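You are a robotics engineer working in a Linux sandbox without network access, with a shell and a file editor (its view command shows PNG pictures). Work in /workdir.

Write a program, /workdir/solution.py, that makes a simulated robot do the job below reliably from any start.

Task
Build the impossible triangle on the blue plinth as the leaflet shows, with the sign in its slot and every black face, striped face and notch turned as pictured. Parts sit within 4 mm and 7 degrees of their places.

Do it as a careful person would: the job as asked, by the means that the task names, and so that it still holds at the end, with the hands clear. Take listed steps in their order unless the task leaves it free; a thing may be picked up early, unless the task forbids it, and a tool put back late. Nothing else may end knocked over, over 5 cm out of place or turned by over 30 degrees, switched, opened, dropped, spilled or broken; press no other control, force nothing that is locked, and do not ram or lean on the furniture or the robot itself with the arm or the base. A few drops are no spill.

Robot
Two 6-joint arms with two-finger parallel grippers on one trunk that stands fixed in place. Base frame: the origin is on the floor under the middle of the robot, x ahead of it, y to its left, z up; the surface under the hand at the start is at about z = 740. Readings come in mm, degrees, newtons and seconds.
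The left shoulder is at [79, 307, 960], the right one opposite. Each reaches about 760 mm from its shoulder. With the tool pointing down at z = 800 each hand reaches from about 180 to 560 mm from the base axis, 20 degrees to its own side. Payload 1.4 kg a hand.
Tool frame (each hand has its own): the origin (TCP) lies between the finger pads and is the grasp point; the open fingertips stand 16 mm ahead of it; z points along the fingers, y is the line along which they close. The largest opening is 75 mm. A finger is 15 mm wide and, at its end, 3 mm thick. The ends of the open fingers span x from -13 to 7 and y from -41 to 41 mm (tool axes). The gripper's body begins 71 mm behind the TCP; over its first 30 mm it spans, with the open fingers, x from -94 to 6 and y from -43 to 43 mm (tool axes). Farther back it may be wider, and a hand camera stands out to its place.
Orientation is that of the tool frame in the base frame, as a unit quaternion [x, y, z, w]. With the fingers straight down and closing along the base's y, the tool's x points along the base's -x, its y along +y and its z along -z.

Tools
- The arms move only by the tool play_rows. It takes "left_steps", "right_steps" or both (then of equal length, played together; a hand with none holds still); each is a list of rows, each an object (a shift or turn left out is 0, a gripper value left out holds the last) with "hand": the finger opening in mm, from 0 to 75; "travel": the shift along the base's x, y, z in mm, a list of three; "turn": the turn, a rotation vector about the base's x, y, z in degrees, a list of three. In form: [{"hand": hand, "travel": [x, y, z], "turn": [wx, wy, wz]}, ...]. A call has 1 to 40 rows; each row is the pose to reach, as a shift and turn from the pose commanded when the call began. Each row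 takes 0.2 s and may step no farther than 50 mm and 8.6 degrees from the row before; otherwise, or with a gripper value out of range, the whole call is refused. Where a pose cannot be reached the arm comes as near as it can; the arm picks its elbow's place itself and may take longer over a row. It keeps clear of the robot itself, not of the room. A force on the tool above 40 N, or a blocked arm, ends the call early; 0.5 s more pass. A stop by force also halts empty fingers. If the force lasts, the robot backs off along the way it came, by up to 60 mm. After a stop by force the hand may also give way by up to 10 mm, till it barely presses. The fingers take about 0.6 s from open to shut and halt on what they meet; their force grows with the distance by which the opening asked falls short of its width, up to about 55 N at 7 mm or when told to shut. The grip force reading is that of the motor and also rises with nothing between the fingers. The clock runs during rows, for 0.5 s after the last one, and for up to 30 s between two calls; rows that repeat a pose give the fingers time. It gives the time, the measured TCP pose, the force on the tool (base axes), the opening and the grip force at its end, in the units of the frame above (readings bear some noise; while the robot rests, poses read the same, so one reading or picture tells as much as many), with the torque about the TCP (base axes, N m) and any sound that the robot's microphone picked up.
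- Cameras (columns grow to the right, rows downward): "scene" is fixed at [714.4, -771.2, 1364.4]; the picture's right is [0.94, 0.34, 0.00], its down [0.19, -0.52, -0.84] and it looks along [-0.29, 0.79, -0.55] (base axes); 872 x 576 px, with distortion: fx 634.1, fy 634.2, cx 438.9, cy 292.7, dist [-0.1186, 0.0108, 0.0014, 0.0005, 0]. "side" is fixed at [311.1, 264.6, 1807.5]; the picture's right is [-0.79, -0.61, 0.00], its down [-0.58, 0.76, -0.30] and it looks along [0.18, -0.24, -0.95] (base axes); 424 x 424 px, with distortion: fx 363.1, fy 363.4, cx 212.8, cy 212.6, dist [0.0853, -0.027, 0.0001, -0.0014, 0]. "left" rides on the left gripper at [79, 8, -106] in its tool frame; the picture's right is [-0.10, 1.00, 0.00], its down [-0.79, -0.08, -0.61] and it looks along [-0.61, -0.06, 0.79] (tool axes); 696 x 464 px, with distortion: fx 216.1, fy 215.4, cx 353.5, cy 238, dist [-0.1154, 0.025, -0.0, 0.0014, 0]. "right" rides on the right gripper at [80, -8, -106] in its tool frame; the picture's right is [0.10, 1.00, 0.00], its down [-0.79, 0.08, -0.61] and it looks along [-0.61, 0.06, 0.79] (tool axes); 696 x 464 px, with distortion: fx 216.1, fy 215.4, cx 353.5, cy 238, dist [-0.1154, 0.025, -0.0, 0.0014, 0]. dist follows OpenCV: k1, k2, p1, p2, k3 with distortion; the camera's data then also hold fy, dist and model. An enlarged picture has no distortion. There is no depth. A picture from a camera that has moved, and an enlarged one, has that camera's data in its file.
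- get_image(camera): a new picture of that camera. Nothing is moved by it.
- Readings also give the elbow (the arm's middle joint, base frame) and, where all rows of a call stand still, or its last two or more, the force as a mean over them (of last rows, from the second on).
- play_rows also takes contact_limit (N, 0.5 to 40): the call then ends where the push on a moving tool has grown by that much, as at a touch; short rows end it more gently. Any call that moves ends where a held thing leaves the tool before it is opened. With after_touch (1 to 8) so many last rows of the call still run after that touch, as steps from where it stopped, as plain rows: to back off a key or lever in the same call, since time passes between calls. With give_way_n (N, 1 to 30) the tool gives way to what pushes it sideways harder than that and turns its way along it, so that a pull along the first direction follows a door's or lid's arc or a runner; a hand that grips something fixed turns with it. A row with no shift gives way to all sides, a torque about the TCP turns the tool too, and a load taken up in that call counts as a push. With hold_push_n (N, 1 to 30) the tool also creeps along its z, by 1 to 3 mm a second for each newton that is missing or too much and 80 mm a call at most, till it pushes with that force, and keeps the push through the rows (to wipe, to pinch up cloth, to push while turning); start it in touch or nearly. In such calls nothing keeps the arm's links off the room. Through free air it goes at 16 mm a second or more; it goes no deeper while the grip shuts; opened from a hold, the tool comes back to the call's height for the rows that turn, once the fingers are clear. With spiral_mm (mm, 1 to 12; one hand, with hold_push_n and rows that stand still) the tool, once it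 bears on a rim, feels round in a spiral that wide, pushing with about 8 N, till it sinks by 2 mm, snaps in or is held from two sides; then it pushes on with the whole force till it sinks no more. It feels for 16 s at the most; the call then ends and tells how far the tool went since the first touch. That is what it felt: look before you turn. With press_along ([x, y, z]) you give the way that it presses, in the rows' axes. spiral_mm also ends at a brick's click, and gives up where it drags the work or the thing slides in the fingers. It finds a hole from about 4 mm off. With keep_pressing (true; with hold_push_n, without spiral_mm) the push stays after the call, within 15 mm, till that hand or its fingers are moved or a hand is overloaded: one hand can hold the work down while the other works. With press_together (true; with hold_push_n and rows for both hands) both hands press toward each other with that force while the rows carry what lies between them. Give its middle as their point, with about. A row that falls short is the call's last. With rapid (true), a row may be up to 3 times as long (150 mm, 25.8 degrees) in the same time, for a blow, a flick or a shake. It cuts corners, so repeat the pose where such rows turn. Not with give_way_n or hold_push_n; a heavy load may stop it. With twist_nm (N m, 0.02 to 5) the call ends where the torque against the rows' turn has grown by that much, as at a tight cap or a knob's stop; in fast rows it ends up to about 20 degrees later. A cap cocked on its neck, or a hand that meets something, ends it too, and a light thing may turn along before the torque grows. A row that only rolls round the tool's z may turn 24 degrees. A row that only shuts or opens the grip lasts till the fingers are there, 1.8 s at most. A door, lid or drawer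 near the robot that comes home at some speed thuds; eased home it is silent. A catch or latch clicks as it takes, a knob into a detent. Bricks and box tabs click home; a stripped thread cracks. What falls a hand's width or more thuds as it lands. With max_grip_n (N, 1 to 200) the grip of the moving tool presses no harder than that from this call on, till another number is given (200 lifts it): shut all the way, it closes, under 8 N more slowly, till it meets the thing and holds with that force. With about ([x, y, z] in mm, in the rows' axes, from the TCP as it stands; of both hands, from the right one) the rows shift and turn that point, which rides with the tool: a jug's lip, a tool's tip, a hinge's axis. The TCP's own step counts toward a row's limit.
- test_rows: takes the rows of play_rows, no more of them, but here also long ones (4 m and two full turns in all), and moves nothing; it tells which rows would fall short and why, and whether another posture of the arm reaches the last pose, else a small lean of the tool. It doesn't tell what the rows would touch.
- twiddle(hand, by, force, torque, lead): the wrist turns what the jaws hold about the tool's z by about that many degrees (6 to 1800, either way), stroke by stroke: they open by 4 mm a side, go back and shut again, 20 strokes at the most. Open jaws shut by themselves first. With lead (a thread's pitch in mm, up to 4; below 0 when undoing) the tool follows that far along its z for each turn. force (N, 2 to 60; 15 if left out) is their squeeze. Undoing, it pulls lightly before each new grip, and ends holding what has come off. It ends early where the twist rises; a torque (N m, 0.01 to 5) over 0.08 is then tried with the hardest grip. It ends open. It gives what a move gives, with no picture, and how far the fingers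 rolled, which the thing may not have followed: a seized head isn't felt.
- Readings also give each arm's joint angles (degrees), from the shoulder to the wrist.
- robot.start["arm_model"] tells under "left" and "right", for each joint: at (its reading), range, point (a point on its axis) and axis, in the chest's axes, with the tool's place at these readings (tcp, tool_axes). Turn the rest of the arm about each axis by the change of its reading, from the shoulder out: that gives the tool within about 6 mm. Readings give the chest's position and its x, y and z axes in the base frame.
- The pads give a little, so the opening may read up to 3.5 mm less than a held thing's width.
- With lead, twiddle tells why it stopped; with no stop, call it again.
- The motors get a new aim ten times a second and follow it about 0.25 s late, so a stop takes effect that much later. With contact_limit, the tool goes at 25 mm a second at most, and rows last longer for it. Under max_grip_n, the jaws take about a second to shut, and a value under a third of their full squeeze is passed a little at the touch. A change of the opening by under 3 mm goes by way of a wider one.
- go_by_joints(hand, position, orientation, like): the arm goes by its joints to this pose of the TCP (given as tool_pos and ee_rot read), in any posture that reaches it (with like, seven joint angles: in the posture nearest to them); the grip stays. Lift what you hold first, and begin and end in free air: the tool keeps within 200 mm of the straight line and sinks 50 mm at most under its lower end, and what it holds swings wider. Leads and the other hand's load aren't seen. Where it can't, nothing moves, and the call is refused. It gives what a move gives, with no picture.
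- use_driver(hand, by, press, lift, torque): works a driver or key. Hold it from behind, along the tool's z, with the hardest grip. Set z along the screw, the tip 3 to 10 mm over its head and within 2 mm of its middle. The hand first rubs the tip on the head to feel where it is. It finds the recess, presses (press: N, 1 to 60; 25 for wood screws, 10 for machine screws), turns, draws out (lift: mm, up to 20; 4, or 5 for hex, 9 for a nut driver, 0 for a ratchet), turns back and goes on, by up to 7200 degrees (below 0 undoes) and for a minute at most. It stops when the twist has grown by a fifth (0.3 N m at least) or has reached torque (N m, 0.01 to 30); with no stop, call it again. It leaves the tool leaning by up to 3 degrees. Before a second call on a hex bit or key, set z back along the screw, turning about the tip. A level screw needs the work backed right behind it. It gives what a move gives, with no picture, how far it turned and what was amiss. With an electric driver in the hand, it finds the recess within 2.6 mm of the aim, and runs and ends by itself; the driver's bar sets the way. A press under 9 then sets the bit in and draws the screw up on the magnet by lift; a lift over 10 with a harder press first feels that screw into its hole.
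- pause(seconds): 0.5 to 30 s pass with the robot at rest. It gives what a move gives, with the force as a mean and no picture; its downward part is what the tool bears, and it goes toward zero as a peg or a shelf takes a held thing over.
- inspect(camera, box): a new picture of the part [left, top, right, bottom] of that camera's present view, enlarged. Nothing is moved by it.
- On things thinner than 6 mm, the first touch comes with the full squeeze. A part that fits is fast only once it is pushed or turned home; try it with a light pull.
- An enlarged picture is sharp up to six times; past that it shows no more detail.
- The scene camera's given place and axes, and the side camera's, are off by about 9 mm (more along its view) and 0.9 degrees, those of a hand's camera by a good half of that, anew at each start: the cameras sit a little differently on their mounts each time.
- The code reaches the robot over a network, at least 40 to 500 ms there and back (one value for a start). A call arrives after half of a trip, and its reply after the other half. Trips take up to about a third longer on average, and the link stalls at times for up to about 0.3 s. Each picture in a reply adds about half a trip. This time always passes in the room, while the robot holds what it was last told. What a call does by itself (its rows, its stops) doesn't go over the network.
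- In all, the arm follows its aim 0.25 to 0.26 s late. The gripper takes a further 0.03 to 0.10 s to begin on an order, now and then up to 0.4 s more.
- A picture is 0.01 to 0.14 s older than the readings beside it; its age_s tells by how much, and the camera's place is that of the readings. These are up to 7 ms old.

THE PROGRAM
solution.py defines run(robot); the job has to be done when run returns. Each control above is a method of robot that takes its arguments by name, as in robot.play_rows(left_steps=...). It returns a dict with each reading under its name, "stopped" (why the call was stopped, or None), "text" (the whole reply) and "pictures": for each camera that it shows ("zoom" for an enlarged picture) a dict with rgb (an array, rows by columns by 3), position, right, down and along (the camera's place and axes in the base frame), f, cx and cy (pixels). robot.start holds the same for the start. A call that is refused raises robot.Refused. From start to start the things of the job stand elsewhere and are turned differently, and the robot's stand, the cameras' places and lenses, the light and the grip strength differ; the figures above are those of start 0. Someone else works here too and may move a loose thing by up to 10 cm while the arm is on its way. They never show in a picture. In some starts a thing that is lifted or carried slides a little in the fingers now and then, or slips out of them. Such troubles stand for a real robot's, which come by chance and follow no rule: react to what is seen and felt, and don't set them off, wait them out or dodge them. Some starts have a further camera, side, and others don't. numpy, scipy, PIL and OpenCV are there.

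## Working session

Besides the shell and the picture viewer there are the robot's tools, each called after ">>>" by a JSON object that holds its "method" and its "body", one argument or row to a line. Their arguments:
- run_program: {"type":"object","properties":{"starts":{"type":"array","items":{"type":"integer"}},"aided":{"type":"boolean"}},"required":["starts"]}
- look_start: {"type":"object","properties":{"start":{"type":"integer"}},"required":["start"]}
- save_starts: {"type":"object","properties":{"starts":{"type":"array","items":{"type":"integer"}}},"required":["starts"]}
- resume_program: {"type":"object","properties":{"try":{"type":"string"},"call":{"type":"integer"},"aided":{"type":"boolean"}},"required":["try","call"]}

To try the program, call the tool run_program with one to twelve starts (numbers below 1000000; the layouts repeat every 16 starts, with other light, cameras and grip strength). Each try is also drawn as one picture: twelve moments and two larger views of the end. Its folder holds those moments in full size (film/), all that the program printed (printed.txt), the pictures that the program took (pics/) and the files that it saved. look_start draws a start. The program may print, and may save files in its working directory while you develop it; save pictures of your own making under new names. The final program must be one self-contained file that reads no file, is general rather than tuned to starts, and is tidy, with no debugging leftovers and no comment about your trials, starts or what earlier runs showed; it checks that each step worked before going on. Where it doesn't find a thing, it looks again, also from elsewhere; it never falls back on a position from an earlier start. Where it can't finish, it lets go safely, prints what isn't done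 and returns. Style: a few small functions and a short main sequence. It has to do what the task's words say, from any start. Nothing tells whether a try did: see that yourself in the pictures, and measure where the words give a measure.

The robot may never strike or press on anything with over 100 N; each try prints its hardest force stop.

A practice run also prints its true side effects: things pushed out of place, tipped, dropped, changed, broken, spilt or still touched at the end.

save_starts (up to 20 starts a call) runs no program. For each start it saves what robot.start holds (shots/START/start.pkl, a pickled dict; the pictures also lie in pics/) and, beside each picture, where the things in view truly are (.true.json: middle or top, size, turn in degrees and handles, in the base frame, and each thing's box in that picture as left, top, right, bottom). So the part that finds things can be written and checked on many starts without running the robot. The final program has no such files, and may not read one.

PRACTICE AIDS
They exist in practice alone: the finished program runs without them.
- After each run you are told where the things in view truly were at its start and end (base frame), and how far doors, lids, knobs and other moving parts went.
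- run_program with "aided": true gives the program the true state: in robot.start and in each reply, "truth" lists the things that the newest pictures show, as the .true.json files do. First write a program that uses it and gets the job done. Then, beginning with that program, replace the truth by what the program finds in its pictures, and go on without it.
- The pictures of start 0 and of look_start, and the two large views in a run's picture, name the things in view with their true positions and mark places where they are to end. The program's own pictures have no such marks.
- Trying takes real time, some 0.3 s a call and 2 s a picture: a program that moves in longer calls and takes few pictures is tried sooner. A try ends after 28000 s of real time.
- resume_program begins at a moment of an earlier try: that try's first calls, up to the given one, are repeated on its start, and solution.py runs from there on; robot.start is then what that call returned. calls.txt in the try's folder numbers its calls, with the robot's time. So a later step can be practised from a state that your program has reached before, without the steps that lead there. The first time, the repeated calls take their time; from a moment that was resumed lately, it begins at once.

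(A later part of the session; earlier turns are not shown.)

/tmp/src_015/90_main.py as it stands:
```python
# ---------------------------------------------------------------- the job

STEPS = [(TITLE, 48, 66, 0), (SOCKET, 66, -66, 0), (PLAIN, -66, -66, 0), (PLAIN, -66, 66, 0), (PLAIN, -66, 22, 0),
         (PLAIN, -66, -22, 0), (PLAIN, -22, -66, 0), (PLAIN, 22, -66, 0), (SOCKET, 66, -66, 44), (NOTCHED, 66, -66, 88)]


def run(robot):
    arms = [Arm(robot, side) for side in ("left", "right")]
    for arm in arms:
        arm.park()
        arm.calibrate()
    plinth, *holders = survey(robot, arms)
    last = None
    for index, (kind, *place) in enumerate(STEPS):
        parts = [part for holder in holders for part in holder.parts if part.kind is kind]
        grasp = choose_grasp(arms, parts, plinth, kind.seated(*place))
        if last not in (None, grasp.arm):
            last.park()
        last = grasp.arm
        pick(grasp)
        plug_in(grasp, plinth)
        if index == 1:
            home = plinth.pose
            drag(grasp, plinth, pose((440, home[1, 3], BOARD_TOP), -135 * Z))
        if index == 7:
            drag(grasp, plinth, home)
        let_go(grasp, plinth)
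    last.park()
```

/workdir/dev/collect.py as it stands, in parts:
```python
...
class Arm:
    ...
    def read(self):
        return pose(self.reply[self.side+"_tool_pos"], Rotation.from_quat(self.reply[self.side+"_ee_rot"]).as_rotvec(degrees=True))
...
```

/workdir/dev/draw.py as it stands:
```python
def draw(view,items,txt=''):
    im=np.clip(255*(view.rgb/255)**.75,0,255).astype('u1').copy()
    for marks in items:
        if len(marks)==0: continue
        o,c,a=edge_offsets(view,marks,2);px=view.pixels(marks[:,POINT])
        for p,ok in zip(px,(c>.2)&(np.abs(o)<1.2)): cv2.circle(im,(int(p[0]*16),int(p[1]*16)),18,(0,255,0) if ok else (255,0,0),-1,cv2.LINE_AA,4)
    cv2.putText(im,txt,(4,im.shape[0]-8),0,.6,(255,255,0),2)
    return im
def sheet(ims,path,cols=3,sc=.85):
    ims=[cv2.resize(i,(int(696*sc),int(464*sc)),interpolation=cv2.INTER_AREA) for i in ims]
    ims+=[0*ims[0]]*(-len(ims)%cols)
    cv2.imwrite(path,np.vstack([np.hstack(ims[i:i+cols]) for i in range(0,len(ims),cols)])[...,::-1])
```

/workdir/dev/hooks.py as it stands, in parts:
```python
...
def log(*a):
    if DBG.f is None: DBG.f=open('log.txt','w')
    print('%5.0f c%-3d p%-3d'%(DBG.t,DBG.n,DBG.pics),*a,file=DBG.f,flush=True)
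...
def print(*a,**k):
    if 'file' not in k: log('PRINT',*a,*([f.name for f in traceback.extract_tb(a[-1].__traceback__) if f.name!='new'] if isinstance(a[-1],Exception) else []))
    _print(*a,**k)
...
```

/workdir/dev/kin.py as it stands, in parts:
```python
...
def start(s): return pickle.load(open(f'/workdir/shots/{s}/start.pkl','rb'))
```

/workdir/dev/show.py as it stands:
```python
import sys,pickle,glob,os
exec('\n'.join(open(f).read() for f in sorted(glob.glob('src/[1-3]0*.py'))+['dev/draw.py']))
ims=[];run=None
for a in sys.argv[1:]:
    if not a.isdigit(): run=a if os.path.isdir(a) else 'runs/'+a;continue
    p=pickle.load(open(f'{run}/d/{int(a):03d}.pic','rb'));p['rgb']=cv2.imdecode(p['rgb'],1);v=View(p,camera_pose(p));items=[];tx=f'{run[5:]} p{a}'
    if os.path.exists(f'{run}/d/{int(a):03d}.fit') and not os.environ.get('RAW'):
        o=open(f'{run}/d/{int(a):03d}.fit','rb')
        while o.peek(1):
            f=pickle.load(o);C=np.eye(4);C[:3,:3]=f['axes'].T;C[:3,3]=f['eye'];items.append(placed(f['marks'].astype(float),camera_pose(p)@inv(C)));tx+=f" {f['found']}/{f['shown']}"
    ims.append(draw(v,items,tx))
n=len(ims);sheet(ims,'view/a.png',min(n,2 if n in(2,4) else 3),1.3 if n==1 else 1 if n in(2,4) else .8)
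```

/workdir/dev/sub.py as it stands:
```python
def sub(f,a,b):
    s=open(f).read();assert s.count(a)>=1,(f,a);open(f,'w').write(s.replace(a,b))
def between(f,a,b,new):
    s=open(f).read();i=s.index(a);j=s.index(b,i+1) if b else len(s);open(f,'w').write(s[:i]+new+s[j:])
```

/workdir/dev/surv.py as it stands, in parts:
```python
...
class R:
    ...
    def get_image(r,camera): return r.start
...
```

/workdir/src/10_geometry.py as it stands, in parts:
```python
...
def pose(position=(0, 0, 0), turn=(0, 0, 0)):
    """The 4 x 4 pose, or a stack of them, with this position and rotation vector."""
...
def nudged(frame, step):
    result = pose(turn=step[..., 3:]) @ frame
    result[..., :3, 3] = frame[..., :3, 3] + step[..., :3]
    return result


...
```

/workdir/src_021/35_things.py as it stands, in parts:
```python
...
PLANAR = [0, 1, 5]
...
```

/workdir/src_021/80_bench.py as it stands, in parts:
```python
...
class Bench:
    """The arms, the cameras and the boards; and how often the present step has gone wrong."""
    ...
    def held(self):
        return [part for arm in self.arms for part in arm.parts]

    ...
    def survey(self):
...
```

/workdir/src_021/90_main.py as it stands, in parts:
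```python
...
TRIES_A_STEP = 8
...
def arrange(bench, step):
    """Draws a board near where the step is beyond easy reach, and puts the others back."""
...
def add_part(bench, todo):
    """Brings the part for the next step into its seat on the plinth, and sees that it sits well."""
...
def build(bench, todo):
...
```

```bash
cd /workdir && python3 - <<'E'
exec(open('dev/sub.py').read())
f='src/90_main.py'
between(f,'def build','',"""def build(bench, todo):
    bench.survey()
    for part in bench.held() if bench.troubles % 2 == 0 else []:
        plug_in(part, *part.origin)
    while todo:
        if not bench.held():
            arrange(bench, todo[0])
        add_part(bench, todo)
        todo.pop(0)
        bench.troubles = 0


def worked(action, *arguments):
    try:
        action(*arguments)
        return True
    except Trouble as trouble:
        print("Trouble:", trouble)
        return False


def tidy_up(bench):
    \"\"\"Leaves the hands empty and clear, and the boards where they were.\"\"\"
    for part in bench.held():
        if not worked(plug_in, part, *part.origin):
            worked(set_down, part, bench.boards)
    for board in bench.boards:
        worked(bench.stand_back)
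        worked(put_back, bench, board)
    worked(bench.stand_back)


def run(robot):
    bench, todo = Bench(robot), list(range(len(STEPS)))
    while not worked(build, bench, todo) and bench.troubles < TRIES_A_STEP:
        bench.troubles += 1
    tidy_up(bench)
    print("Not done: " + ", ".join(STEPS[step].kind.name for step in todo) if todo else "The triangle is built.")
""")
E
cat > dev/fake.py <<'E'
# ======== fake disturbances
class FK: n=0;rng=None
def _shift(board):
    if FK.rng is None: FK.rng=np.random.default_rng(int(abs(board.pose[0,3])*100))
    FK.n+=1
    if FK.rng.random()<.22:
        a=FK.rng.uniform(0,6.3);d=FK.rng.uniform(20,100);s=np.array([d*np.cos(a),d*np.sin(a),0,0,0,FK.rng.uniform(-20,20)*FK.rng.integers(2)])
        board.pose=nudged(board.pose,s);log('FAKE',board.pattern.name,sys._getframe(1).f_code.co_name,s[PLANAR])
_th,_pi=take_hold,plug_in
def take_hold(g): _shift(g.part.owner);return _th(g)
def plug_in(p,b,s): _shift(b);return _pi(p,b,s)
E
dev/build.sh dev/hooks.py dev/fake.py; sed -n 1,60p dev/mock.py | cut -c1-160 | head -30
```

```text
1236 lines
"""Kinematic stand-in for the robot: catches Python errors and checks planning."""
import sys,os,shutil;sys.path.insert(0,'/workdir/dev')
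from kin import truth,start
src=open('/workdir/solution.py').read()
def rand(s,G):
    np=G['np'];u=np.random.default_rng(s).uniform;pose=G['pose']
    while 1:
        T=[dict(name=n,centre=[u(*x),u(*y),752],yaw=u(*w)) for n,x,y,w in(('plinth',(490,600),(-30,60),(-165,-115)),('cube holder',(380,580),(230,380),(-125,-50
        F=[pose(t['centre'],[0,0,t['yaw']]) for t in T]
        if G['clearance'](F[0][None],[(G['PLINTH'].solids[0],np.eye(4))],[(G['HOLDER'].solids[0],f) for f in F[1:]])[0]>20: G['log']('LAYOUT',[(np.round(t['cent
for s in map(int,sys.argv[1:]):
    d=f'/tmp/mock{s}';shutil.rmtree(d,ignore_errors=True);os.makedirs(d);os.chdir(d)
    G={'__name__':'x'};exec(compile(src,'solution.py','exec'),G);np=G['np'];pose=G['pose'];R=G['Rotation'];inv=G['inv']
    G['_best_fit']=lambda view,marks,own,frame,*a,**k:G['Fit'](frame,100,100)
    G['Bench'].survey=G['true_survey'];G['MOCK']=True;G['STIFFNESS']*=1e6
    class Robot:
        class Refused(Exception): pass
        def __init__(r):
            r.start=start(s%16);r.start['truth']=truth(s) if s<16 else rand(s,G);r.now=dict(r.start,pictures={});r.t=0
            r.T={a:pose(r.start[a+'_tool_pos'],R.from_quat(r.start[a+'_ee_rot']).as_rotvec(degrees=True)) for a in('left','right')}
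            r.M={a:inv(r.T[a])@G['camera_pose'](r.start['pictures'][a]) for a in r.T};r.w={a:75 for a in r.T};r.C={a:G['Chain'](r.start,a) for a in r.T}
        def play_rows(r,**k):
            for a in r.T:
                rows=k.get(a+'_steps')
                if not rows: continue
                assert len(rows)<=40
                P=G['nudged'](r.T[a],np.array([[0]*6]+[x['travel']+x['turn'] for x in rows]));g=G['gap'](P[:-1],P[1:])
                assert np.linalg.norm(g[:,:3],axis=1).max()<50 and np.linalg.norm(g[:,3:],axis=1).max()<8.6,g
                r.T[a]=P[-1];h=rows[-1]['hand'];assert 0<=h<=75
                if h>0: r.w[a]=h
```

>>> {"method": "run_program", "body": {
  "starts": [5010,35,2007,6004,6006,6015,6013,6000]
}}

```text
start 5010: the program ran to its end; ended at 971 s after 476 calls; force stops 0; side effects: none; picture: runs/022_start5010/film.png
truly, at the start (base frame, mm): plinth middle [551.0, -6.0, 752.0], turned -135.0 degrees; plain cube middle [385.0, 185.0, 779.0], turned -55.0 degrees; socket cube middle [546.0, -268.0, 779.0], turned -26.0 degrees; plain cube middle [345.0, 242.0, 779.0], turned 35.0 degrees; plain cube middle [483.0, -237.0, 779.0], turned -116.0 degrees; plain cube middle [442.0, 225.0, 779.0], turned 35.0 degrees; plain cube middle [453.0, -300.0, 779.0], turned -116.0 degrees; plain cube middle [497.0, 264.0, 779.0], turned -55.0 degrees; socket cube middle [402.0, 282.0, 779.0], turned -55.0 degrees; notched cube middle [516.0, -330.0, 779.0], turned -116.0 degrees; title sign middle [591.0, -328.0, 768.0], turned -116.0 degrees; sign holder middle [529.0, -298.0, 752.0], turned -116.0 degrees; cube holder middle [420.0, 253.0, 752.0], turned -55.0 degrees
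truly, at the end (base frame, mm): plinth middle [540.0, 23.0, 752.0], turned -144.0 degrees; plain cube middle [632.0, 8.0, 779.0], turned -144.0 degrees; socket cube middle [447.0, 38.0, 823.0], turned 36.0 degrees; plain cube middle [554.0, 115.0, 779.0], turned 36.0 degrees; plain cube middle [519.0, 90.0, 779.0], turned -144.0 degrees; plain cube middle [580.0, 80.0, 779.0], turned 36.0 degrees; plain cube middle [483.0, 64.0, 779.0], turned -144.0 degrees; plain cube middle [606.0, 44.0, 779.0], turned -144.0 degrees; socket cube middle [448.0, 38.0, 779.0], turned -144.0 degrees; notched cube middle [447.0, 39.0, 867.0], turned -144.0 degrees; title sign middle [539.0, -59.0, 768.0], turned -145.0 degrees; cube holder middle [420.0, 253.0, 752.0], turned -55.0 degrees; sign holder middle [528.0, -298.0, 752.0], turned -116.0 degrees
Trouble: the holder is not where it was
Trouble: the plinth is not where it was
The triangle is built.
ran to end, robot time 970.9 real 1586 cpu 75

start 35: the program ran to its end; ended at 818 s after 496 calls; force stops 0; side effects: none; picture: runs/022_start35/film.png
truly, at the start (base frame, mm): plinth middle [585.0, -2.0, 752.0], turned -134.0 degrees; plain cube middle [345.0, 193.0, 779.0], turned -66.0 degrees; socket cube middle [468.0, -287.0, 779.0], turned -26.0 degrees; plain cube middle [316.0, 257.0, 779.0], turned 24.0 degrees; plain cube middle [405.0, -256.0, 779.0], turned -116.0 degrees; plain cube middle [409.0, 221.0, 779.0], turned 24.0 degrees; plain cube middle [375.0, -319.0, 779.0], turned -116.0 degrees; plain cube middle [470.0, 248.0, 779.0], turned -66.0 degrees; socket cube middle [381.0, 285.0, 779.0], turned -66.0 degrees; notched cube middle [437.0, -350.0, 779.0], turned -116.0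 degrees; title sign middle [513.0, -348.0, 768.0], turned -116.0 degrees; sign holder middle [451.0, -318.0, 752.0], turned -116.0 degrees; cube holder middle [393.0, 252.0, 752.0], turned -66.0 degrees
truly, at the end (base frame, mm): plinth middle [567.0, 5.0, 752.0], turned -133.0 degrees; plain cube middle [563.0, 98.0, 779.0], turned -133.0 degrees; socket cube middle [474.0, 1.0, 823.0], turned 47.0 degrees; plain cube middle [596.0, 69.0, 779.0], turned 47.0 degrees; plain cube middle [534.0, 66.0, 779.0], turned -134.0 degrees; plain cube middle [628.0, 39.0, 779.0], turned 47.0 degrees; plain cube middle [504.0, 34.0, 779.0], turned -133.0 degrees; plain cube middle [661.0, 9.0, 779.0], turned -133.0 degrees; socket cube middle [474.0, 1.0, 779.0], turned -133.0 degrees; notched cube middle [474.0, 1.0, 867.0], turned -133.0 degrees; title sign middle [584.0, -75.0, 768.0], turned -132.0 degrees; cube holder middle [392.0, 255.0, 752.0], turned -67.0 degrees; sign holder middle [450.0, -318.0, 752.0], turned -116.0 degrees
Trouble: the plinth is not where it was
Trouble: the plinth is not where it was
The triangle is built.
ran to end, robot time 817.5 real 1457 cpu 66

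start 2007: the program ran to its end; ended at 742 s after 472 calls; force stops 0; side effects: none; picture: runs/022_start2007/film.png
truly, at the start (base frame, mm): plinth middle [548.0, 52.0, 752.0], turned -153.0 degrees; plain cube middle [418.0, 292.0, 779.0], turned -118.0 degrees; socket cube middle [389.0, -189.0, 779.0], turned 12.0 degrees; plain cube middle [451.0, 354.0, 779.0], turned -28.0 degrees; plain cube middle [321.0, -204.0, 779.0], turned -78.0 degrees; plain cube middle [480.0, 259.0, 779.0], turned -28.0 degrees; plain cube middle [336.0, -273.0, 779.0], turned -78.0 degrees; plain cube middle [539.0, 228.0, 779.0], turned -118.0 degrees; socket cube middle [512.0, 321.0, 779.0], turned -118.0 degrees; notched cube middle [404.0, -258.0, 779.0], turned -78.0 degrees; title sign middle [462.0, -209.0, 768.0], turned -78.0 degrees; sign holder middle [394.0, -224.0, 752.0], turned -78.0 degrees; cube holder middle [494.0, 291.0, 752.0], turned -118.0 degrees
truly, at the end (base frame, mm): plinth middle [540.0, 38.0, 752.0], turned -149.0 degrees; plain cube middle [562.0, 129.0, 779.0], turned -148.0 degrees; socket cube middle [449.0, 61.0, 823.0], turned 30.0 degrees; plain cube middle [585.0, 91.0, 779.0], turned -149.0 degrees; plain cube middle [525.0, 106.0, 779.0], turned 31.0 degrees; plain cube middle [608.0, 54.0, 779.0], turned -149.0 degrees; plain cube middle [487.0, 84.0, 779.0], turned 31.0 degrees; plain cube middle [631.0, 16.0, 779.0], turned -149.0 degrees; socket cube middle [449.0, 60.0, 779.0], turned -149.0 degrees; notched cube middle [449.0, 61.0, 867.0], turned -150.0 degrees; title sign middle [533.0, -43.0, 768.0], turned -149.0 degrees; sign holder middle [391.0, -223.0, 752.0], turned -79.0 degrees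; cube holder middle [494.0, 291.0, 752.0], turned -118.0 degrees
Trouble: the holder is not where it was
Trouble: the plinth is not where it was
The triangle is built.
ran to end, robot time 742.2 real 1250 cpu 65

start 6004: the program ran to its end; ended at 889 s after 524 calls; force stops 0; side effects: none; picture: runs/022_start6004/film.png
truly, at the start (base frame, mm): plinth middle [535.0, 12.0, 752.0], turned -119.0 degrees; plain cube middle [395.0, 196.0, 779.0], turned -75.0 degrees; socket cube middle [509.0, -286.0, 779.0], turned -11.0 degrees; plain cube middle [377.0, 264.0, 779.0], turned 15.0 degrees; plain cube middle [440.0, -273.0, 779.0], turned -101.0 degrees; plain cube middle [462.0, 215.0, 779.0], turned 15.0 degrees; plain cube middle [427.0, -342.0, 779.0], turned -101.0 degrees; plain cube middle [527.0, 232.0, 779.0], turned -75.0 degrees; socket cube middle [444.0, 282.0, 779.0], turned -75.0 degrees; notched cube middle [496.0, -355.0, 779.0], turned -101.0 degrees; title sign middle [569.0, -333.0, 768.0], turned -101.0 degrees; cube holder middle [451.0, 248.0, 752.0], turned -75.0 degrees; sign holder middle [501.0, -320.0, 752.0], turned -101.0 degrees
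truly, at the end (base frame, mm): plinth middle [498.0, 26.0, 752.0], turned -112.0 degrees; plain cube middle [583.0, 63.0, 779.0], turned -112.0 degrees; socket cube middle [412.0, -10.0, 823.0], turned 68.0 degrees; plain cube middle [461.0, 112.0, 779.0], turned 68.0 degrees; plain cube middle [444.0, 71.0, 779.0], turned -111.0 degrees; plain cube middle [543.0, 80.0, 779.0], turned 67.0 degrees; plain cube middle [428.0, 31.0, 779.0], turned -112.0 degrees; plain cube middle [502.0, 96.0, 779.0], turned -111.0 degrees; socket cube middle [412.0, -11.0, 779.0], turned -112.0 degrees; notched cube middle [412.0, -10.0, 867.0], turned -112.0 degrees; title sign middle [541.0, -43.0, 768.0], turned -112.0 degrees; sign holder middle [472.0, -293.0, 752.0], turned -103.0 degrees; cube holder middle [450.0, 248.0, 752.0], turned -75.0 degrees
Trouble: the holder is not where it was
Trouble: the plinth is not where it was
Trouble: the plinth is not where it was
The triangle is built.
ran to end, robot time 889.3 real 1668 cpu 81

start 6006: the program ran to its end; ended at 365 s after 182 calls; force stops 0; side effects: none; picture: runs/022_start6006/film.png
truly, at the start (base frame, mm): plinth middle [522.0, -6.0, 752.0], turned -150.0 degrees; plain cube middle [402.0, 350.0, 779.0], turned -111.0 degrees; socket cube middle [503.0, -271.0, 779.0], turned 3.0 degrees; plain cube middle [427.0, 415.0, 779.0], turned -21.0 degrees; plain cube middle [434.0, -274.0, 779.0], turned -87.0 degrees; plain cube middle [467.0, 325.0, 779.0], turned -21.0 degrees; plain cube middle [437.0, -344.0, 779.0], turned -87.0 degrees; plain cube middle [530.0, 301.0, 779.0], turned -111.0 degrees; socket cube middle [492.0, 390.0, 779.0], turned -111.0 degrees; notched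 cube middle [507.0, -341.0, 779.0], turned -87.0 degrees; title sign middle [572.0, -303.0, 768.0], turned -87.0 degrees; sign holder middle [503.0, -306.0, 752.0], turned -87.0 degrees; cube holder middle [478.0, 358.0, 752.0], turned -111.0 degrees
truly, at the end (base frame, mm): plinth middle [522.0, -6.0, 752.0], turned -150.0 degrees; plain cube middle [402.0, 350.0, 779.0], turned -111.0 degrees; socket cube middle [506.0, -269.0, 779.0], turned -1.0 degrees; plain cube middle [427.0, 415.0, 779.0], turned -21.0 degrees; plain cube middle [436.0, -269.0, 779.0], turned -90.0 degrees; plain cube middle [467.0, 325.0, 779.0], turned -21.0 degrees; plain cube middle [435.0, -339.0, 779.0], turned -90.0 degrees; plain cube middle [530.0, 301.0, 779.0], turned -111.0 degrees; socket cube middle [492.0, 390.0, 779.0], turned -111.0 degrees; notched cube middle [505.0, -339.0, 779.0], turned -90.0 degrees; title sign middle [601.0, -317.0, 758.0], turned -90.0 degrees; cube holder middle [478.0, 358.0, 752.0], turned -111.0 degrees; sign holder middle [503.0, -304.0, 752.0], turned -90.0 degrees
Trouble: the holder is not where it was
Trouble: the right arm was stopped: stopped in row 10 (right hand): the held thing left the tool; the commanded pose is now the measured one
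Trouble: no sign is to be seen
Trouble: no sign is to be seen
Trouble: no sign is to be seen
Trouble: no sign is to be seen
Trouble: no sign is to be seen
Trouble: no sign is to be seen
Trouble: no sign is to be seen
Not done: sign, socket cube, plain cube, plain cube, plain cube, plain cube, plain cube, plain cube, socket cube, notched cube
ran to end, robot time 365.4 real 482 cpu 121

start 6015: the program ran to its end; ended at 807 s after 500 calls; force stops 0; side effects: none; picture: runs/022_start6015/film.png
truly, at the start (base frame, mm): plinth middle [509.0, 21.0, 752.0], turned -135.0 degrees; plain cube middle [456.0, 351.0, 779.0], turned -121.0 degrees; socket cube middle [479.0, -201.0, 779.0], turned 21.0 degrees; plain cube middle [492.0, 411.0, 779.0], turned -31.0 degrees; plain cube middle [413.0, -226.0, 779.0], turned -69.0 degrees; plain cube middle [516.0, 315.0, 779.0], turned -31.0 degrees; plain cube middle [438.0, -291.0, 779.0], turned -69.0 degrees; plain cube middle [573.0, 280.0, 779.0], turned -121.0 degrees; socket cube middle [552.0, 375.0, 779.0], turned -121.0 degrees; notched cube middle [503.0, -267.0, 779.0], turned -69.0 degrees; title sign middle [554.0, -210.0, 768.0], turned -69.0 degrees; sign holder middle [489.0, -235.0, 752.0], turned -69.0 degrees; cube holder middle [532.0, 346.0, 752.0], turned -121.0 degrees
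truly, at the end (base frame, mm): plinth middle [524.0, 24.0, 752.0], turned -134.0 degrees; plain cube middle [522.0, 117.0, 779.0], turned -134.0 degrees; socket cube middle [431.0, 22.0, 779.0], turned 46.0 degrees; plain cube middle [585.0, 56.0, 779.0], turned -135.0 degrees; plain cube middle [461.0, 54.0, 779.0], turned 46.0 degrees; plain cube middle [554.0, 87.0, 779.0], turned -134.0 degrees; plain cube middle [491.0, 85.0, 779.0], turned 46.0 degrees; plain cube middle [617.0, 25.0, 779.0], turned -135.0 degrees; socket cube middle [431.0, 22.0, 823.0], turned -133.0 degrees; notched cube middle [431.0, 23.0, 867.0], turned -133.0 degrees; title sign middle [538.0, -57.0, 768.0], turned 46.0 degrees; cube holder middle [532.0, 346.0, 752.0], turned -121.0 degrees; sign holder middle [480.0, -238.0, 752.0], turned -71.0 degrees
The triangle is built.
ran to end, robot time 807.3 real 1376 cpu 51

start 6013: the program ran to its end; ended at 1062 s after 625 calls; force stops 0; side effects: none; picture: runs/022_start6013/film.png
truly, at the start (base frame, mm): plinth middle [559.0, 19.0, 752.0], turned -139.0 degrees; plain cube middle [419.0, 246.0, 779.0], turned -60.0 degrees; socket cube middle [512.0, -197.0, 779.0], turned 26.0 degrees; plain cube middle [383.0, 306.0, 779.0], turned 30.0 degrees; plain cube middle [449.0, -229.0, 779.0], turned -64.0 degrees; plain cube middle [479.0, 281.0, 779.0], turned 30.0 degrees; plain cube middle [480.0, -291.0, 779.0], turned -64.0 degrees; plain cube middle [537.0, 315.0, 779.0], turned -60.0 degrees; socket cube middle [444.0, 341.0, 779.0], turned -60.0 degrees; notched cube middle [543.0, -260.0, 779.0], turned -64.0 degrees; title sign middle [587.0, -199.0, 768.0], turned -64.0 degrees; sign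 holder middle [526.0, -230.0, 752.0], turned -64.0 degrees; cube holder middle [460.0, 310.0, 752.0], turned -60.0 degrees
truly, at the end (base frame, mm): plinth middle [548.0, 18.0, 752.0], turned -143.0 degrees; plain cube middle [614.0, 41.0, 779.0], turned -144.0 degrees; socket cube middle [456.0, 30.0, 779.0], turned 37.0 degrees; plain cube middle [587.0, 76.0, 779.0], turned 37.0 degrees; plain cube middle [491.0, 57.0, 779.0], turned 36.0 degrees; plain cube middle [641.0, 6.0, 779.0], turned 37.0 degrees; plain cube middle [525.0, 84.0, 779.0], turned 37.0 degrees; plain cube middle [560.0, 111.0, 779.0], turned -143.0 degrees; socket cube middle [456.0, 31.0, 823.0], turned -143.0 degrees; notched cube middle [456.0, 31.0, 867.0], turned -143.0 degrees; title sign middle [550.0, -64.0, 768.0], turned 37.0 degrees; cube holder middle [459.0, 310.0, 752.0], turned -60.0 degrees; sign holder middle [535.0, -187.0, 752.0], turned -69.0 degrees
Trouble: the holder is not where it was
Trouble: the plinth is not where it was
Trouble: the holder is not where it was
Trouble: the holder is not where it was
Trouble: the holder is not where it was
Trouble: the holder is not where it was
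The triangle is built.
ran to end, robot time 1061.5 real 1815 cpu 136

start 6000: the program ran to its end; ended at 844 s after 508 calls; force stops 0; side effects: none; picture: runs/022_start6000/film.png
truly, at the start (base frame, mm): plinth middle [509.0, 24.0, 752.0], turned -131.0 degrees; plain cube middle [341.0, 303.0, 779.0], turned -113.0 degrees; socket cube middle [535.0, -272.0, 779.0], turned 18.0 degrees; plain cube middle [368.0, 367.0, 779.0], turned -23.0 degrees; plain cube middle [468.0, -294.0, 779.0], turned -72.0 degrees; plain cube middle [405.0, 275.0, 779.0], turned -23.0 degrees; plain cube middle [490.0, -360.0, 779.0], turned -72.0 degrees; plain cube middle [466.0, 249.0, 779.0], turned -113.0 degrees; socket cube middle [433.0, 339.0, 779.0], turned -113.0 degrees; notched cube middle [556.0, -339.0, 779.0], turned -72.0 degrees; title sign middle [610.0, -286.0, 768.0], turned -72.0 degrees; cube holder middle [417.0, 308.0, 752.0], turned -113.0 degrees; sign holder middle [544.0, -306.0, 752.0], turned -72.0 degrees
truly, at the end (base frame, mm): plinth middle [505.0, 35.0, 752.0], turned -134.0 degrees; plain cube middle [535.0, 98.0, 779.0], turned -134.0 degrees; socket cube middle [412.0, 34.0, 823.0], turned 47.0 degrees; plain cube middle [503.0, 128.0, 779.0], turned -134.0 degrees; plain cube middle [442.0, 65.0, 779.0], turned 46.0 degrees; plain cube middle [567.0, 68.0, 779.0], turned -134.0 degrees; plain cube middle [472.0, 97.0, 779.0], turned 46.0 degrees; plain cube middle [598.0, 37.0, 779.0], turned -135.0 degrees; socket cube middle [412.0, 33.0, 779.0], turned -134.0 degrees; notched cube middle [412.0, 34.0, 867.0], turned -133.0 degrees; title sign middle [519.0, -45.0, 768.0], turned 46.0 degrees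; cube holder middle [417.0, 308.0, 752.0], turned -113.0 degrees; sign holder middle [535.0, -307.0, 752.0], turned -77.0 degrees
Trouble: the holder is not where it was
Trouble: the plinth is not where it was
Trouble: the holder is not where it was
The triangle is built.
ran to end, robot time 844.2 real 1541 cpu 79
```

```bash
cd /workdir && grep -v ident runs/022_start6006/log.txt | sed -E 's/ +/ /g' | cut -c1-190 | sed -n 14,62p; cat runs/022_start6006/calls.txt | sed -n 38,56p | cut -c1-200
```

```text
 7 c8 p6 any holder [ 462 -240 764] 161 200 0.81 [ 489.4 -302.7 748.4 0.8 1.1 -88.6]
 7 c8 p6 LOCATED holder [ 490.6 -309.6 -88.6]
 7 c10 p8 fit 654 1 9 0.11 [ 0.4 -0.5 1.2 0.3 0.1 -0.1]
 7 c10 p8 fit 654 8 24 0.33 [ 5.8 9.8 26.8 -1.2 3.2 0.5]
 7 c10 p8 fit 654 1 9 0.11 [ 0.4 -0.5 1.2 0.3 0.1 -0.1]
 7 c10 p8 fit 654 3 14 0.21 [ 35.4 -14.6 21.3 1.5 2.1 0.9]
 7 c10 p8 any holder [ 710 120 764] 1 9 0.11 [788.3 68.3 765.2 0.3 -0.1 39.9]
 7 c11 p9 fit 654 174 202 0.86 [ 0.0 -0.0 -0.0 0.0 -0.0 -0.0]
 7 c11 p9 fit 654 132 207 0.64 [-18.2 43.0 1.0 0.0 0.1 -0.0]
 7 c11 p9 fit 654 127 201 0.63 [ 0.0 -0.0 -0.0 -0.0 0.1 0.0]
 7 c11 p9 fit 654 51 198 0.26 [-19.0 6.8 -23.7 7.5 0.3 4.4]
 7 c11 p9 any holder [ 454 368 764] 174 202 0.86 [ 476.4 360.1 762.5 0.6 1.4 -112.0]
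 7 c11 p9 LOCATED holder [ 477.6 353.1 -112.0]
 18 c13 p10 fit 654 153 179 0.85 [21.3 5.7 5.8 0.1 -2.5 2.4]
 18 c14 p11 STOCK no(35,2,0) pl(-35,-68,0) pl(35,-68,0) si(0,69,0) so(-35,2,90)
 29 c17 p12 fit 654 126 155 0.81 [ 1.6 6.8 -1.3 1.2 0.0 -0.1]
 29 c18 p13 STOCK pl(-35,-68,90) pl(35,-68,0) pl(35,2,90) pl(35,69,0) so(-35,2,0)
 29 c18 p13 GRASP socket cube right merit -8.9 head 0 lean 20 w 32.0
 37 c19 p13 FAKE holder take_hold [ 85.6 8.9 7.7]
 43 c21 p14 fit 1612 30 166 0.18 [-68.0 -0.5 -17.1 11.5 10.9 -6.6]
 43 c21 p14 PRINT Trouble: the holder is not where it was worked build arrange draw_near slide drag take_hold take_hold look
 49 c24 p16 fit 754 298 298 1.00 [-0.0 0.0 0.0 -0.0 0.0 -0.0]
 49 c24 p16 fit 754 222 298 0.74 [ 0.0 -0.1 -0.1 0.0 -0.0 -0.0]
 49 c24 p16 fit 754 192 298 0.64 [ 0.1 -0.1 -0.1 -0.0 -0.1 0.0]
 49 c24 p16 fit 754 223 298 0.75 [ 0.0 -0.0 -0.0 0.0 -0.0 0.0]
 49 c24 p16 any plinth [ 510 0 764] 298 298 1.00 [ 515.4 -10.8 763.3 -0.2 0.2 -150.7]
 49 c24 p16 LOCATED plinth [ 516.2 -11.4 -150.7]
 49 c26 p18 fit 1612 217 276 0.79 [-0.0 0.1 0.0 0.0 0.0 0.0]
 49 c26 p18 fit 1612 74 293 0.25 [-30.7 22.5 -6.9 1.6 3.3 1.1]
 49 c26 p18 fit 1612 113 327 0.35 [-2.8 7.3 2.7 0.2 0.4 -1.1]
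 49 c26 p18 fit 1612 157 275 0.57 [-32.1 -33.5 0.2 0.0 -0.2 0.0]
 49 c26 p18 any holder [ 486 -272 764] 217 276 0.79 [ 490.0 -306.9 764.6 -0.1 0.2 -88.4]
 49 c26 p18 LOCATED holder [ 491.1 -307.3 -88.4]
 49 c28 p20 fit 1660 319 410 0.78 [-0.0 0.0 0.0 0.0 0.0 0.0]
 49 c28 p20 fit 1660 181 359 0.50 [-18.5 43.1 0.4 0.2 0.2 0.0]
 49 c28 p20 fit 1660 157 374 0.42 [ 0.0 0.0 -0.0 0.1 0.0 -0.0]
 49 c28 p20 fit 1660 68 379 0.18 [-38.7 -6.9 -10.9 7.2 -6.3 7.3]
 49 c28 p20 any holder [ 454 360 764] 319 410 0.78 [ 476.8 355.5 764.4 -0.1 0.2 -112.0]
 49 c28 p20 LOCATED holder [ 477.6 354.9 -112.0]
 59 c30 p21 fit 1612 334 371 0.90 [14.3 2.5 0.6 -0.1 -0.3 2.2]
 59 c31 p22 STOCK no(35,2,0) pl(-35,-68,0) pl(35,-68,0) si(0,69,0) so(-35,2,90)
 71 c34 p23 fit 1660 308 387 0.80 [ 1.4 0.9 -0.1 -0.0 0.1 -0.1]
 71 c35 p24 STOCK pl(-35,-68,90) pl(35,-68,0) pl(35,2,90) pl(35,69,0) so(-35,2,0)
 71 c35 p24 GRASP socket cube right merit -8.9 head 0 lean 20 w 32.0
 84 c38 p25 fit 1612 248 261 0.95 [-2.3 3.0 -0.8 0.4 0.3 -0.1]
 87 c40 p26 fit 1612 310 321 0.97 [-0.2 -0.4 0.2 0.0 -0.0 -0.1]
 87 c40 p26 steer 5 [ 0.6 -1.4 2.8 0.1 -0.3 -0.2] lag [-0.4 0.0 -1.3]
 87 c41 p27 fit 444 99 100 0.99 [ 0.3 0.1 0.1 -0.0 -0.4 -0.1]
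 87 c41 p27 fit 444 99 148 0.67 [ 0.3 0.1 0.1 -0.0 -0.4 -0.1]
38 84.3 s inspect
39 87.4 s play_rows
40 87.5 s inspect
41 87.6 s inspect
42 90.8 s play_rows
43 90.9 s inspect
44 92.3 s play_rows
45 92.4 s inspect
46 95.1 s play_rows
47 95.1 s inspect
48 97.9 s play_rows
49 97.9 s inspect
50 101.1 s play_rows
51 102.5 s play_rows
52 104.3 s play_rows
53 111.0 s play_rows
54 111.1 s inspect
55 114.6 s play_rows
56 114.6 s inspect
```

View /workdir/runs/022_start6006/film.png

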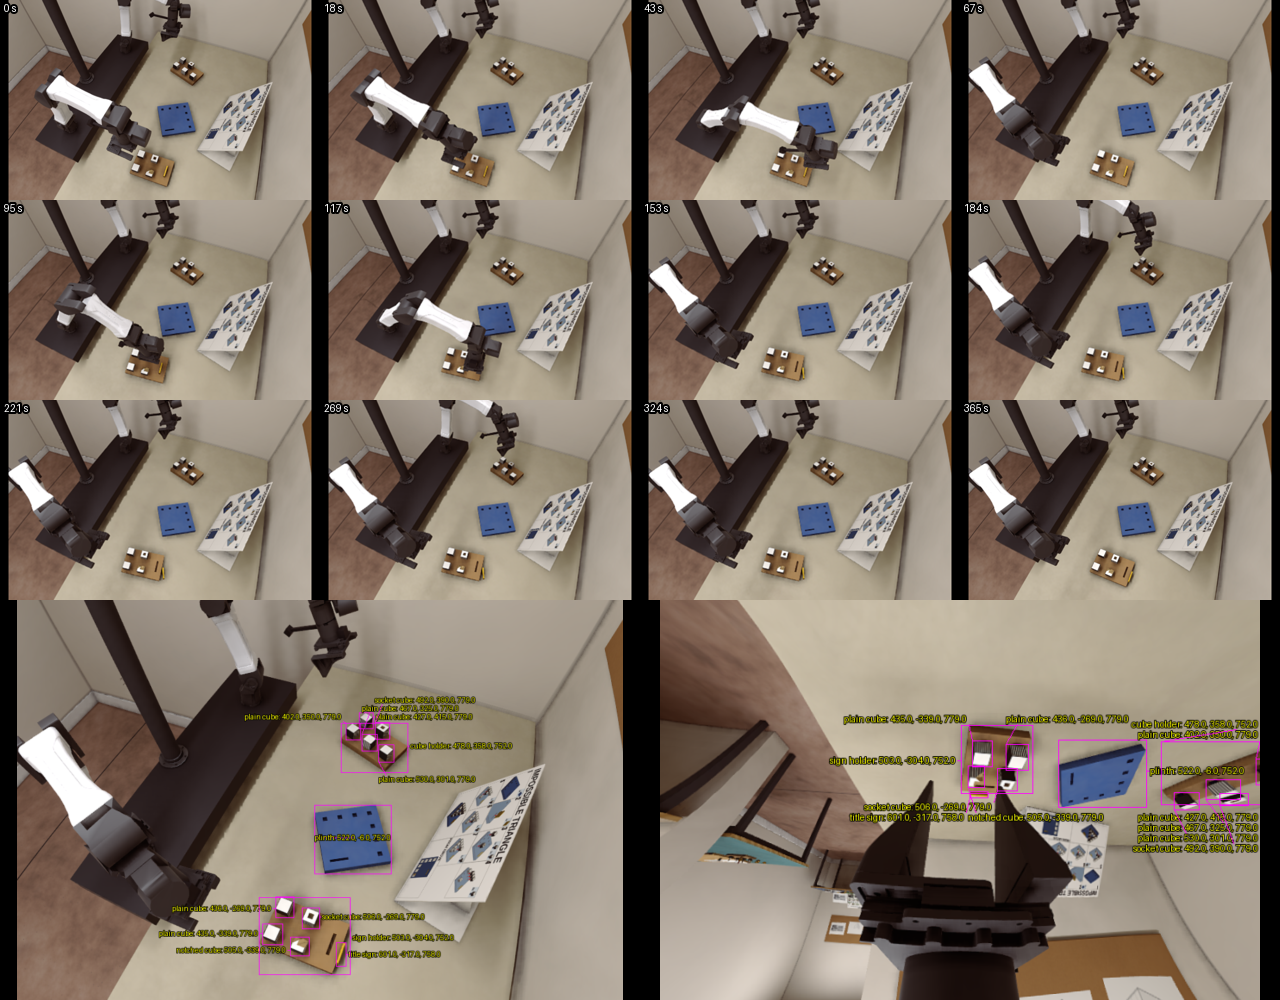

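```bash
cd /workdir && grep -v ident runs/022_start6006/log.txt | sed -E 's/ +/ /g' | cut -c1-190 | awk '/GRASP sign/{f=1} f{print; if(/PRINT/)exit}'; sed -n 60,72p runs/022_start6006/calls.txt; ls runs/022_start6006/film
```

```text
 104 c52 p31 GRASP sign right merit -17.4 head 0 lean 25 w 6.0
 104 c52 p31 FAKE holder take_hold [ 50.1 -33.1 10.9]
 111 c54 p32 fit 1612 135 170 0.79 [-49.1 35.7 -0.1 0.6 -0.1 -10.4]
 115 c56 p33 fit 1612 251 325 0.77 [-0.1 8.6 -1.8 -0.1 0.3 0.0]
 117 c58 p34 fit 1612 252 328 0.77 [ 1.1 0.7 -0.0 0.1 0.0 0.0]
 117 c58 p34 steer 5 [ 1.6 0.5 -0.7 -0.0 0.0 0.2] lag [ 1.5 -0.1 1.5]
 117 c59 p35 fit 396 39 43 0.91 [ 0.6 -0.2 0.2 0.3 0.5 -0.5]
 117 c59 p35 fit 396 16 40 0.40 [ -2.4 4.7 -2.2 -1.6 -16.4 -2.3]
 117 c59 p35 meas [ 0.4 0.5 0.2 -0.4 0.4 -0.5]
 121 c61 p36 fit 1612 187 257 0.73 [-0.0 0.1 0.2 -0.2 0.1 0.1]
 121 c61 p36 steer 2.5 [-1.8 -1.4 -0.6 -0.5 0.5 0.1] lag [ 0.3 -0.2 0.4]
 122 c63 p37 fit 1414 193 247 0.78 [-0.1 0.3 -0.4 -0.0 0.0 0.0]
 122 c63 p37 held 4.9 [-0.7 -1.2 -2.1 -0.4 0.0 0.1]
 126 c64 p37 STOPPED stopped in row 10 (right hand): the held thing left the tool; the commanded pose is now the measured one
 126 c64 p37 PRINT Trouble: the right arm was stopped: stopped in row 10 (right hand): the held thing left the tool; the commanded pose is now the measured one worked build add_part pick pus
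60 120.7 s play_rows
61 120.8 s inspect
62 122.3 s play_rows
63 122.3 s inspect
64 125.6 s play_rows
65 127.2 s play_rows
66 128.9 s play_rows
67 134.9 s play_rows
68 135.0 s get_image
69 135.1 s inspect
70 136.7 s get_image
71 136.8 s inspect
72 138.7 s get_image
00_0s.png
01_18s.png
02_43s.png
03_67s.png
04_95s.png
05_117s.png
06_153s.png
07_184s.png
08_221s.png
09_269s.png
10_324s.png
11_365s.png
```

```bash
cd /workdir && python3 dev/show.py 022_start6006 36 37; for r in runs/022*; do echo "$r: $(grep 'GRASP sign' $r/log.txt | head -1 | sed -E 's/.*merit [-0-9.]+//')"; awk '/GRASP sign/{f=1} /GRASP socket/{if(g)exit} f&&/WAY/{g=1} f&&/(slide|press) +c|held /{print}' $r/log.txt | head -7 | sed -E 's/ +/ /g; s/\[ /[/g; s/ dq.*//; s/^ ?[0-9]+ c[0-9]+//; s/ tilt.*//' | tr '\n' ' '; echo; done | cut -c1-260
```

```text
runs/022_start2007:  head 180 lean 35 w 6.0
 p19 held 5.3 [-0.1 -0.5 1.2 -0.1 -0.1 0.2]  p31 slide c [-7.5 -3.9 -0.1]  p33 slide c [0.7 0.4 -4.5]  p35 press c [0.0 0.4 -13.0] 
runs/022_start35:  head 180 lean 40 w 6.0
 p17 held 5.0 [-0.1 -0.6 -0.5 0.1 0.4 0.0]  p26 slide c [-12.1 0.1 -4.3]  p28 slide c [-3.6 0.2 -4.4]  p30 slide c [0.2 0.2 -5.0]  p32 press c [0.0 0.1 -13.9] 
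runs/022_start5010:  head 180 lean 45 w 6.0
 p17 held 5.1 [-0.8 -1.3 0.8 -0.1 -0.0 -0.1]  p24 slide c [-6.7 -2.5 -0.7]  p26 slide c [-3.6 0.3 -4.6]  p28 slide c [0.2 0.3 -6.2]  p30 press c [-0.2 0.1 -13.7] 
runs/022_start6000:  head 0 lean 45 w 6.0
 p24 held 5.0 [-0.7 0.5 0.7 0.1 -0.3 -0.2]  p33 slide c [-7.2 -1.6 -0.6]  p35 slide c [1.6 0.7 -4.8]  p37 press c [0.4 -0.4 -13.3] 
runs/022_start6004:  head 180 lean 35 w 6.0
 p26 held 5.0 [-0.9 -0.6 -1.1 0.1 -0.1 0.2]  p35 slide c [-6.8 -3.7 -0.1]  p37 slide c [1.0 0.3 -5.9]  p39 press c [0.3 -0.3 -13.1] 
runs/022_start6006:  head 0 lean 25 w 6.0
 p37 held 4.9 [-0.7 -1.2 -2.1 -0.4 0.0 0.1]  p37 STOPPED stopped in row 10 (right hand): the held thing left the tool; the commanded pose is now the measured one  p37 PRINT Trouble: the right arm was stopped: stopped in row 10 (right hand): the held thing left
runs/022_start6013:  head 0 lean 40 w 6.0
 p36 held 4.8 [0.9 -1.3 1.4 -0.1 -0.4 0.2]  p43 slide c [-7.5 -1.9 -0.4]  p45 slide c [-4.7 0.2 -4.3]  p47 slide c [-1.9 0.2 -4.4]  p49 press c [-7.4 0.3 -1.7]  p55 slide c [-7.0 -3.4 -0.5]  p57 slide c [-0.7 0.5 -4.0] 
runs/022_start6015:  head 0 lean 35 w 6.0
 p25 held 4.8 [-0.1 -0.2 1.1 0.4 0.1 -0.0]  p32 slide c [-4.5 -0.2 -3.4]  p34 slide c [-2.3 0.3 -4.4]  p36 slide c [0.8 0.3 -5.4]  p38 press c [0.1 0.4 -13.6] 
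```

View /workdir/view/a.png

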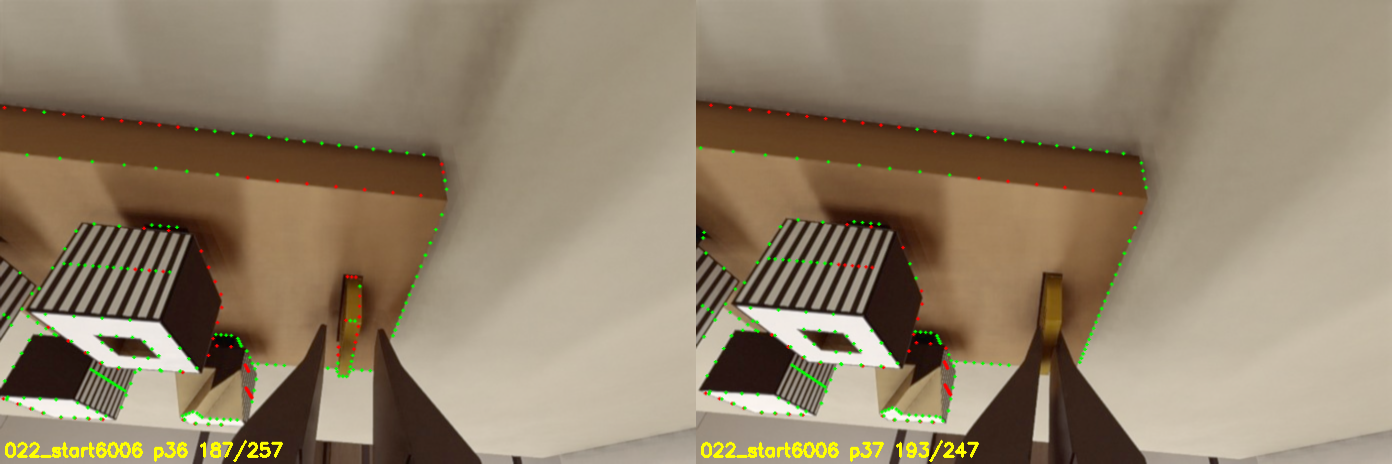

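```bash
cd /workdir && cat > solution.py <<'E'
import cv2, numpy as np
def run(robot):
    r = robot.get_image(camera="right")
    r = robot.get_image(camera="scene")
    T = r["truth"]; T = T if isinstance(T, list) else T["things"]
    for t in T:
        if "sign" in t["name"]: print({k: v for k, v in t.items() if k not in ("box", "boxes")})
    print(r.get("right_tool_pos"), robot.start["right_tool_pos"], robot.start["right_gripper_width"], robot.start["right_force"], robot.start["right_grip_force"])
    print(robot.start["text"][:300])
    raise SystemError("look only")
E
```

```text
(no output)
```

>>> {"method": "resume_program", "body": {
  "try": "022_start6006",
  "call": 62,
  "aided": true
}}

```text
start 6006: the program crashed; ended at 123 s after 2 calls; force stops 0; side effects: it sign is still touched; picture: runs/023_start6006/film.png
truly, at the start (base frame, mm): plinth middle [522.0, -6.0, 752.0], turned -150.0 degrees; plain cube middle [402.0, 350.0, 779.0], turned -111.0 degrees; socket cube middle [503.0, -271.0, 779.0], turned 3.0 degrees; plain cube middle [427.0, 415.0, 779.0], turned -21.0 degrees; plain cube middle [434.0, -274.0, 779.0], turned -87.0 degrees; plain cube middle [467.0, 325.0, 779.0], turned -21.0 degrees; plain cube middle [437.0, -344.0, 779.0], turned -87.0 degrees; plain cube middle [530.0, 301.0, 779.0], turned -111.0 degrees; socket cube middle [492.0, 390.0, 779.0], turned -111.0 degrees; notched cube middle [507.0, -341.0, 779.0], turned -87.0 degrees; title sign middle [572.0, -303.0, 768.0], turned -87.0 degrees; sign holder middle [503.0, -306.0, 752.0], turned -87.0 degrees; cube holder middle [478.0, 358.0, 752.0], turned -111.0 degrees
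truly, at the end (base frame, mm): plinth middle [522.0, -6.0, 752.0], turned -150.0 degrees; plain cube middle [402.0, 350.0, 779.0], turned -111.0 degrees; socket cube middle [450.0, -271.0, 779.0], turned 8.0 degrees; plain cube middle [427.0, 415.0, 779.0], turned -21.0 degrees; plain cube middle [382.0, -282.0, 779.0], turned -81.0 degrees; plain cube middle [467.0, 325.0, 779.0], turned -21.0 degrees; plain cube middle [393.0, -351.0, 779.0], turned -81.0 degrees; plain cube middle [530.0, 301.0, 779.0], turned -111.0 degrees; socket cube middle [492.0, 390.0, 779.0], turned -111.0 degrees; notched cube middle [462.0, -340.0, 779.0], turned -81.0 degrees; title sign middle [523.0, -295.0, 768.0], turned -81.0 degrees; sign holder middle [454.0, -306.0, 752.0], turned -81.0 degrees; cube holder middle [478.0, 358.0, 752.0], turned -111.0 degrees
{'name': 'title sign', 'centre': [523.0, -295.0, 768.0], 'size': [50.0, 6.0, 36.0], 'yaw': -81.0, 'tilt': 0, 'foot_top_z': [750.0, 786.0]}
{'name': 'sign holder', 'centre': [454.0, -306.0, 752.0], 'size': [124.0, 190.0, 24.0], 'yaw': -81.0, 'tilt': 0, 'foot_top_z': [740.0, 764.0]}
None [522.3, -291.4, 791.1] 5.5 [-2.1, -1.6, 0.3] 60.4
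time: 122.3
left_tool_pos: [295.1, 391.8, 998.4]
left_ee_rot: [0.0, 0.985, 0.012, 0.173]
left_force: [1.4, 0.4, -0.4]
left_mean force: [1.03, 0.13, 0.36]
left_ft_torque: [-0.01, -0.04, 0.01]
left_gripper_width: 74.9
left_grip_force: 0.0
left_joint angles: [-21.8, -12.9, 0.0, 111.5, 62.3, 84.0, -20.8
Traceback (most recent call last):
  File "solution.py", line 10, in run
    raise SystemError("look only")
SystemError: look only
```

>>> {"method": "resume_program", "body": {
  "try": "022_start6006",
  "call": 64,
  "aided": true
}}

```text
start 6006: the program crashed; ended at 125 s after 2 calls; force stops 0; side effects: it sign is still touched; picture: runs/024_start6006/film.png
truly, at the start (base frame, mm): plinth middle [522.0, -6.0, 752.0], turned -150.0 degrees; plain cube middle [402.0, 350.0, 779.0], turned -111.0 degrees; socket cube middle [503.0, -271.0, 779.0], turned 3.0 degrees; plain cube middle [427.0, 415.0, 779.0], turned -21.0 degrees; plain cube middle [434.0, -274.0, 779.0], turned -87.0 degrees; plain cube middle [467.0, 325.0, 779.0], turned -21.0 degrees; plain cube middle [437.0, -344.0, 779.0], turned -87.0 degrees; plain cube middle [530.0, 301.0, 779.0], turned -111.0 degrees; socket cube middle [492.0, 390.0, 779.0], turned -111.0 degrees; notched cube middle [507.0, -341.0, 779.0], turned -87.0 degrees; title sign middle [572.0, -303.0, 768.0], turned -87.0 degrees; sign holder middle [503.0, -306.0, 752.0], turned -87.0 degrees; cube holder middle [478.0, 358.0, 752.0], turned -111.0 degrees
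truly, at the end (base frame, mm): plinth middle [522.0, -6.0, 752.0], turned -150.0 degrees; plain cube middle [402.0, 350.0, 779.0], turned -111.0 degrees; socket cube middle [450.0, -271.0, 779.0], turned 8.0 degrees; plain cube middle [427.0, 415.0, 779.0], turned -21.0 degrees; plain cube middle [381.0, -282.0, 779.0], turned -81.0 degrees; plain cube middle [467.0, 325.0, 779.0], turned -21.0 degrees; plain cube middle [392.0, -351.0, 779.0], turned -81.0 degrees; plain cube middle [530.0, 301.0, 779.0], turned -111.0 degrees; socket cube middle [492.0, 390.0, 779.0], turned -111.0 degrees; notched cube middle [461.0, -340.0, 779.0], turned -81.0 degrees; title sign middle [521.0, -294.0, 824.0], turned -81.0 degrees; sign holder middle [454.0, -306.0, 752.0], turned -81.0 degrees; cube holder middle [478.0, 358.0, 752.0], turned -111.0 degrees
{'name': 'title sign', 'centre': [521.0, -294.0, 824.0], 'size': [50.0, 6.0, 36.0], 'yaw': -81.0, 'tilt': 1, 'foot_top_z': [806.0, 842.0]}
{'name': 'sign holder', 'centre': [454.0, -306.0, 752.0], 'size': [124.0, 190.0, 24.0], 'yaw': -81.0, 'tilt': 0, 'foot_top_z': [740.0, 764.0]}
None [520.7, -290.3, 847.6] 5.0 [-1.2, -0.2, -0.5] 59.9
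time: 125.1
left_tool_pos: [295.0, 391.9, 998.4]
left_ee_rot: [0.0, 0.985, 0.012, 0.173]
left_force: [1.4, 0.4, -0.4]
left_ft_torque: [0.04, -0.02, 0.04]
left_gripper_width: 74.9
left_grip_force: 0.1
left_joint angles: [-21.8, -12.9, 0.0, 111.5, 62.3, 84.0, -20.8]
left_elbow: [22.9, 285.4, 1216.8]
r
Traceback (most recent call last):
  File "solution.py", line 10, in run
    raise SystemError("look only")
SystemError: look only
```

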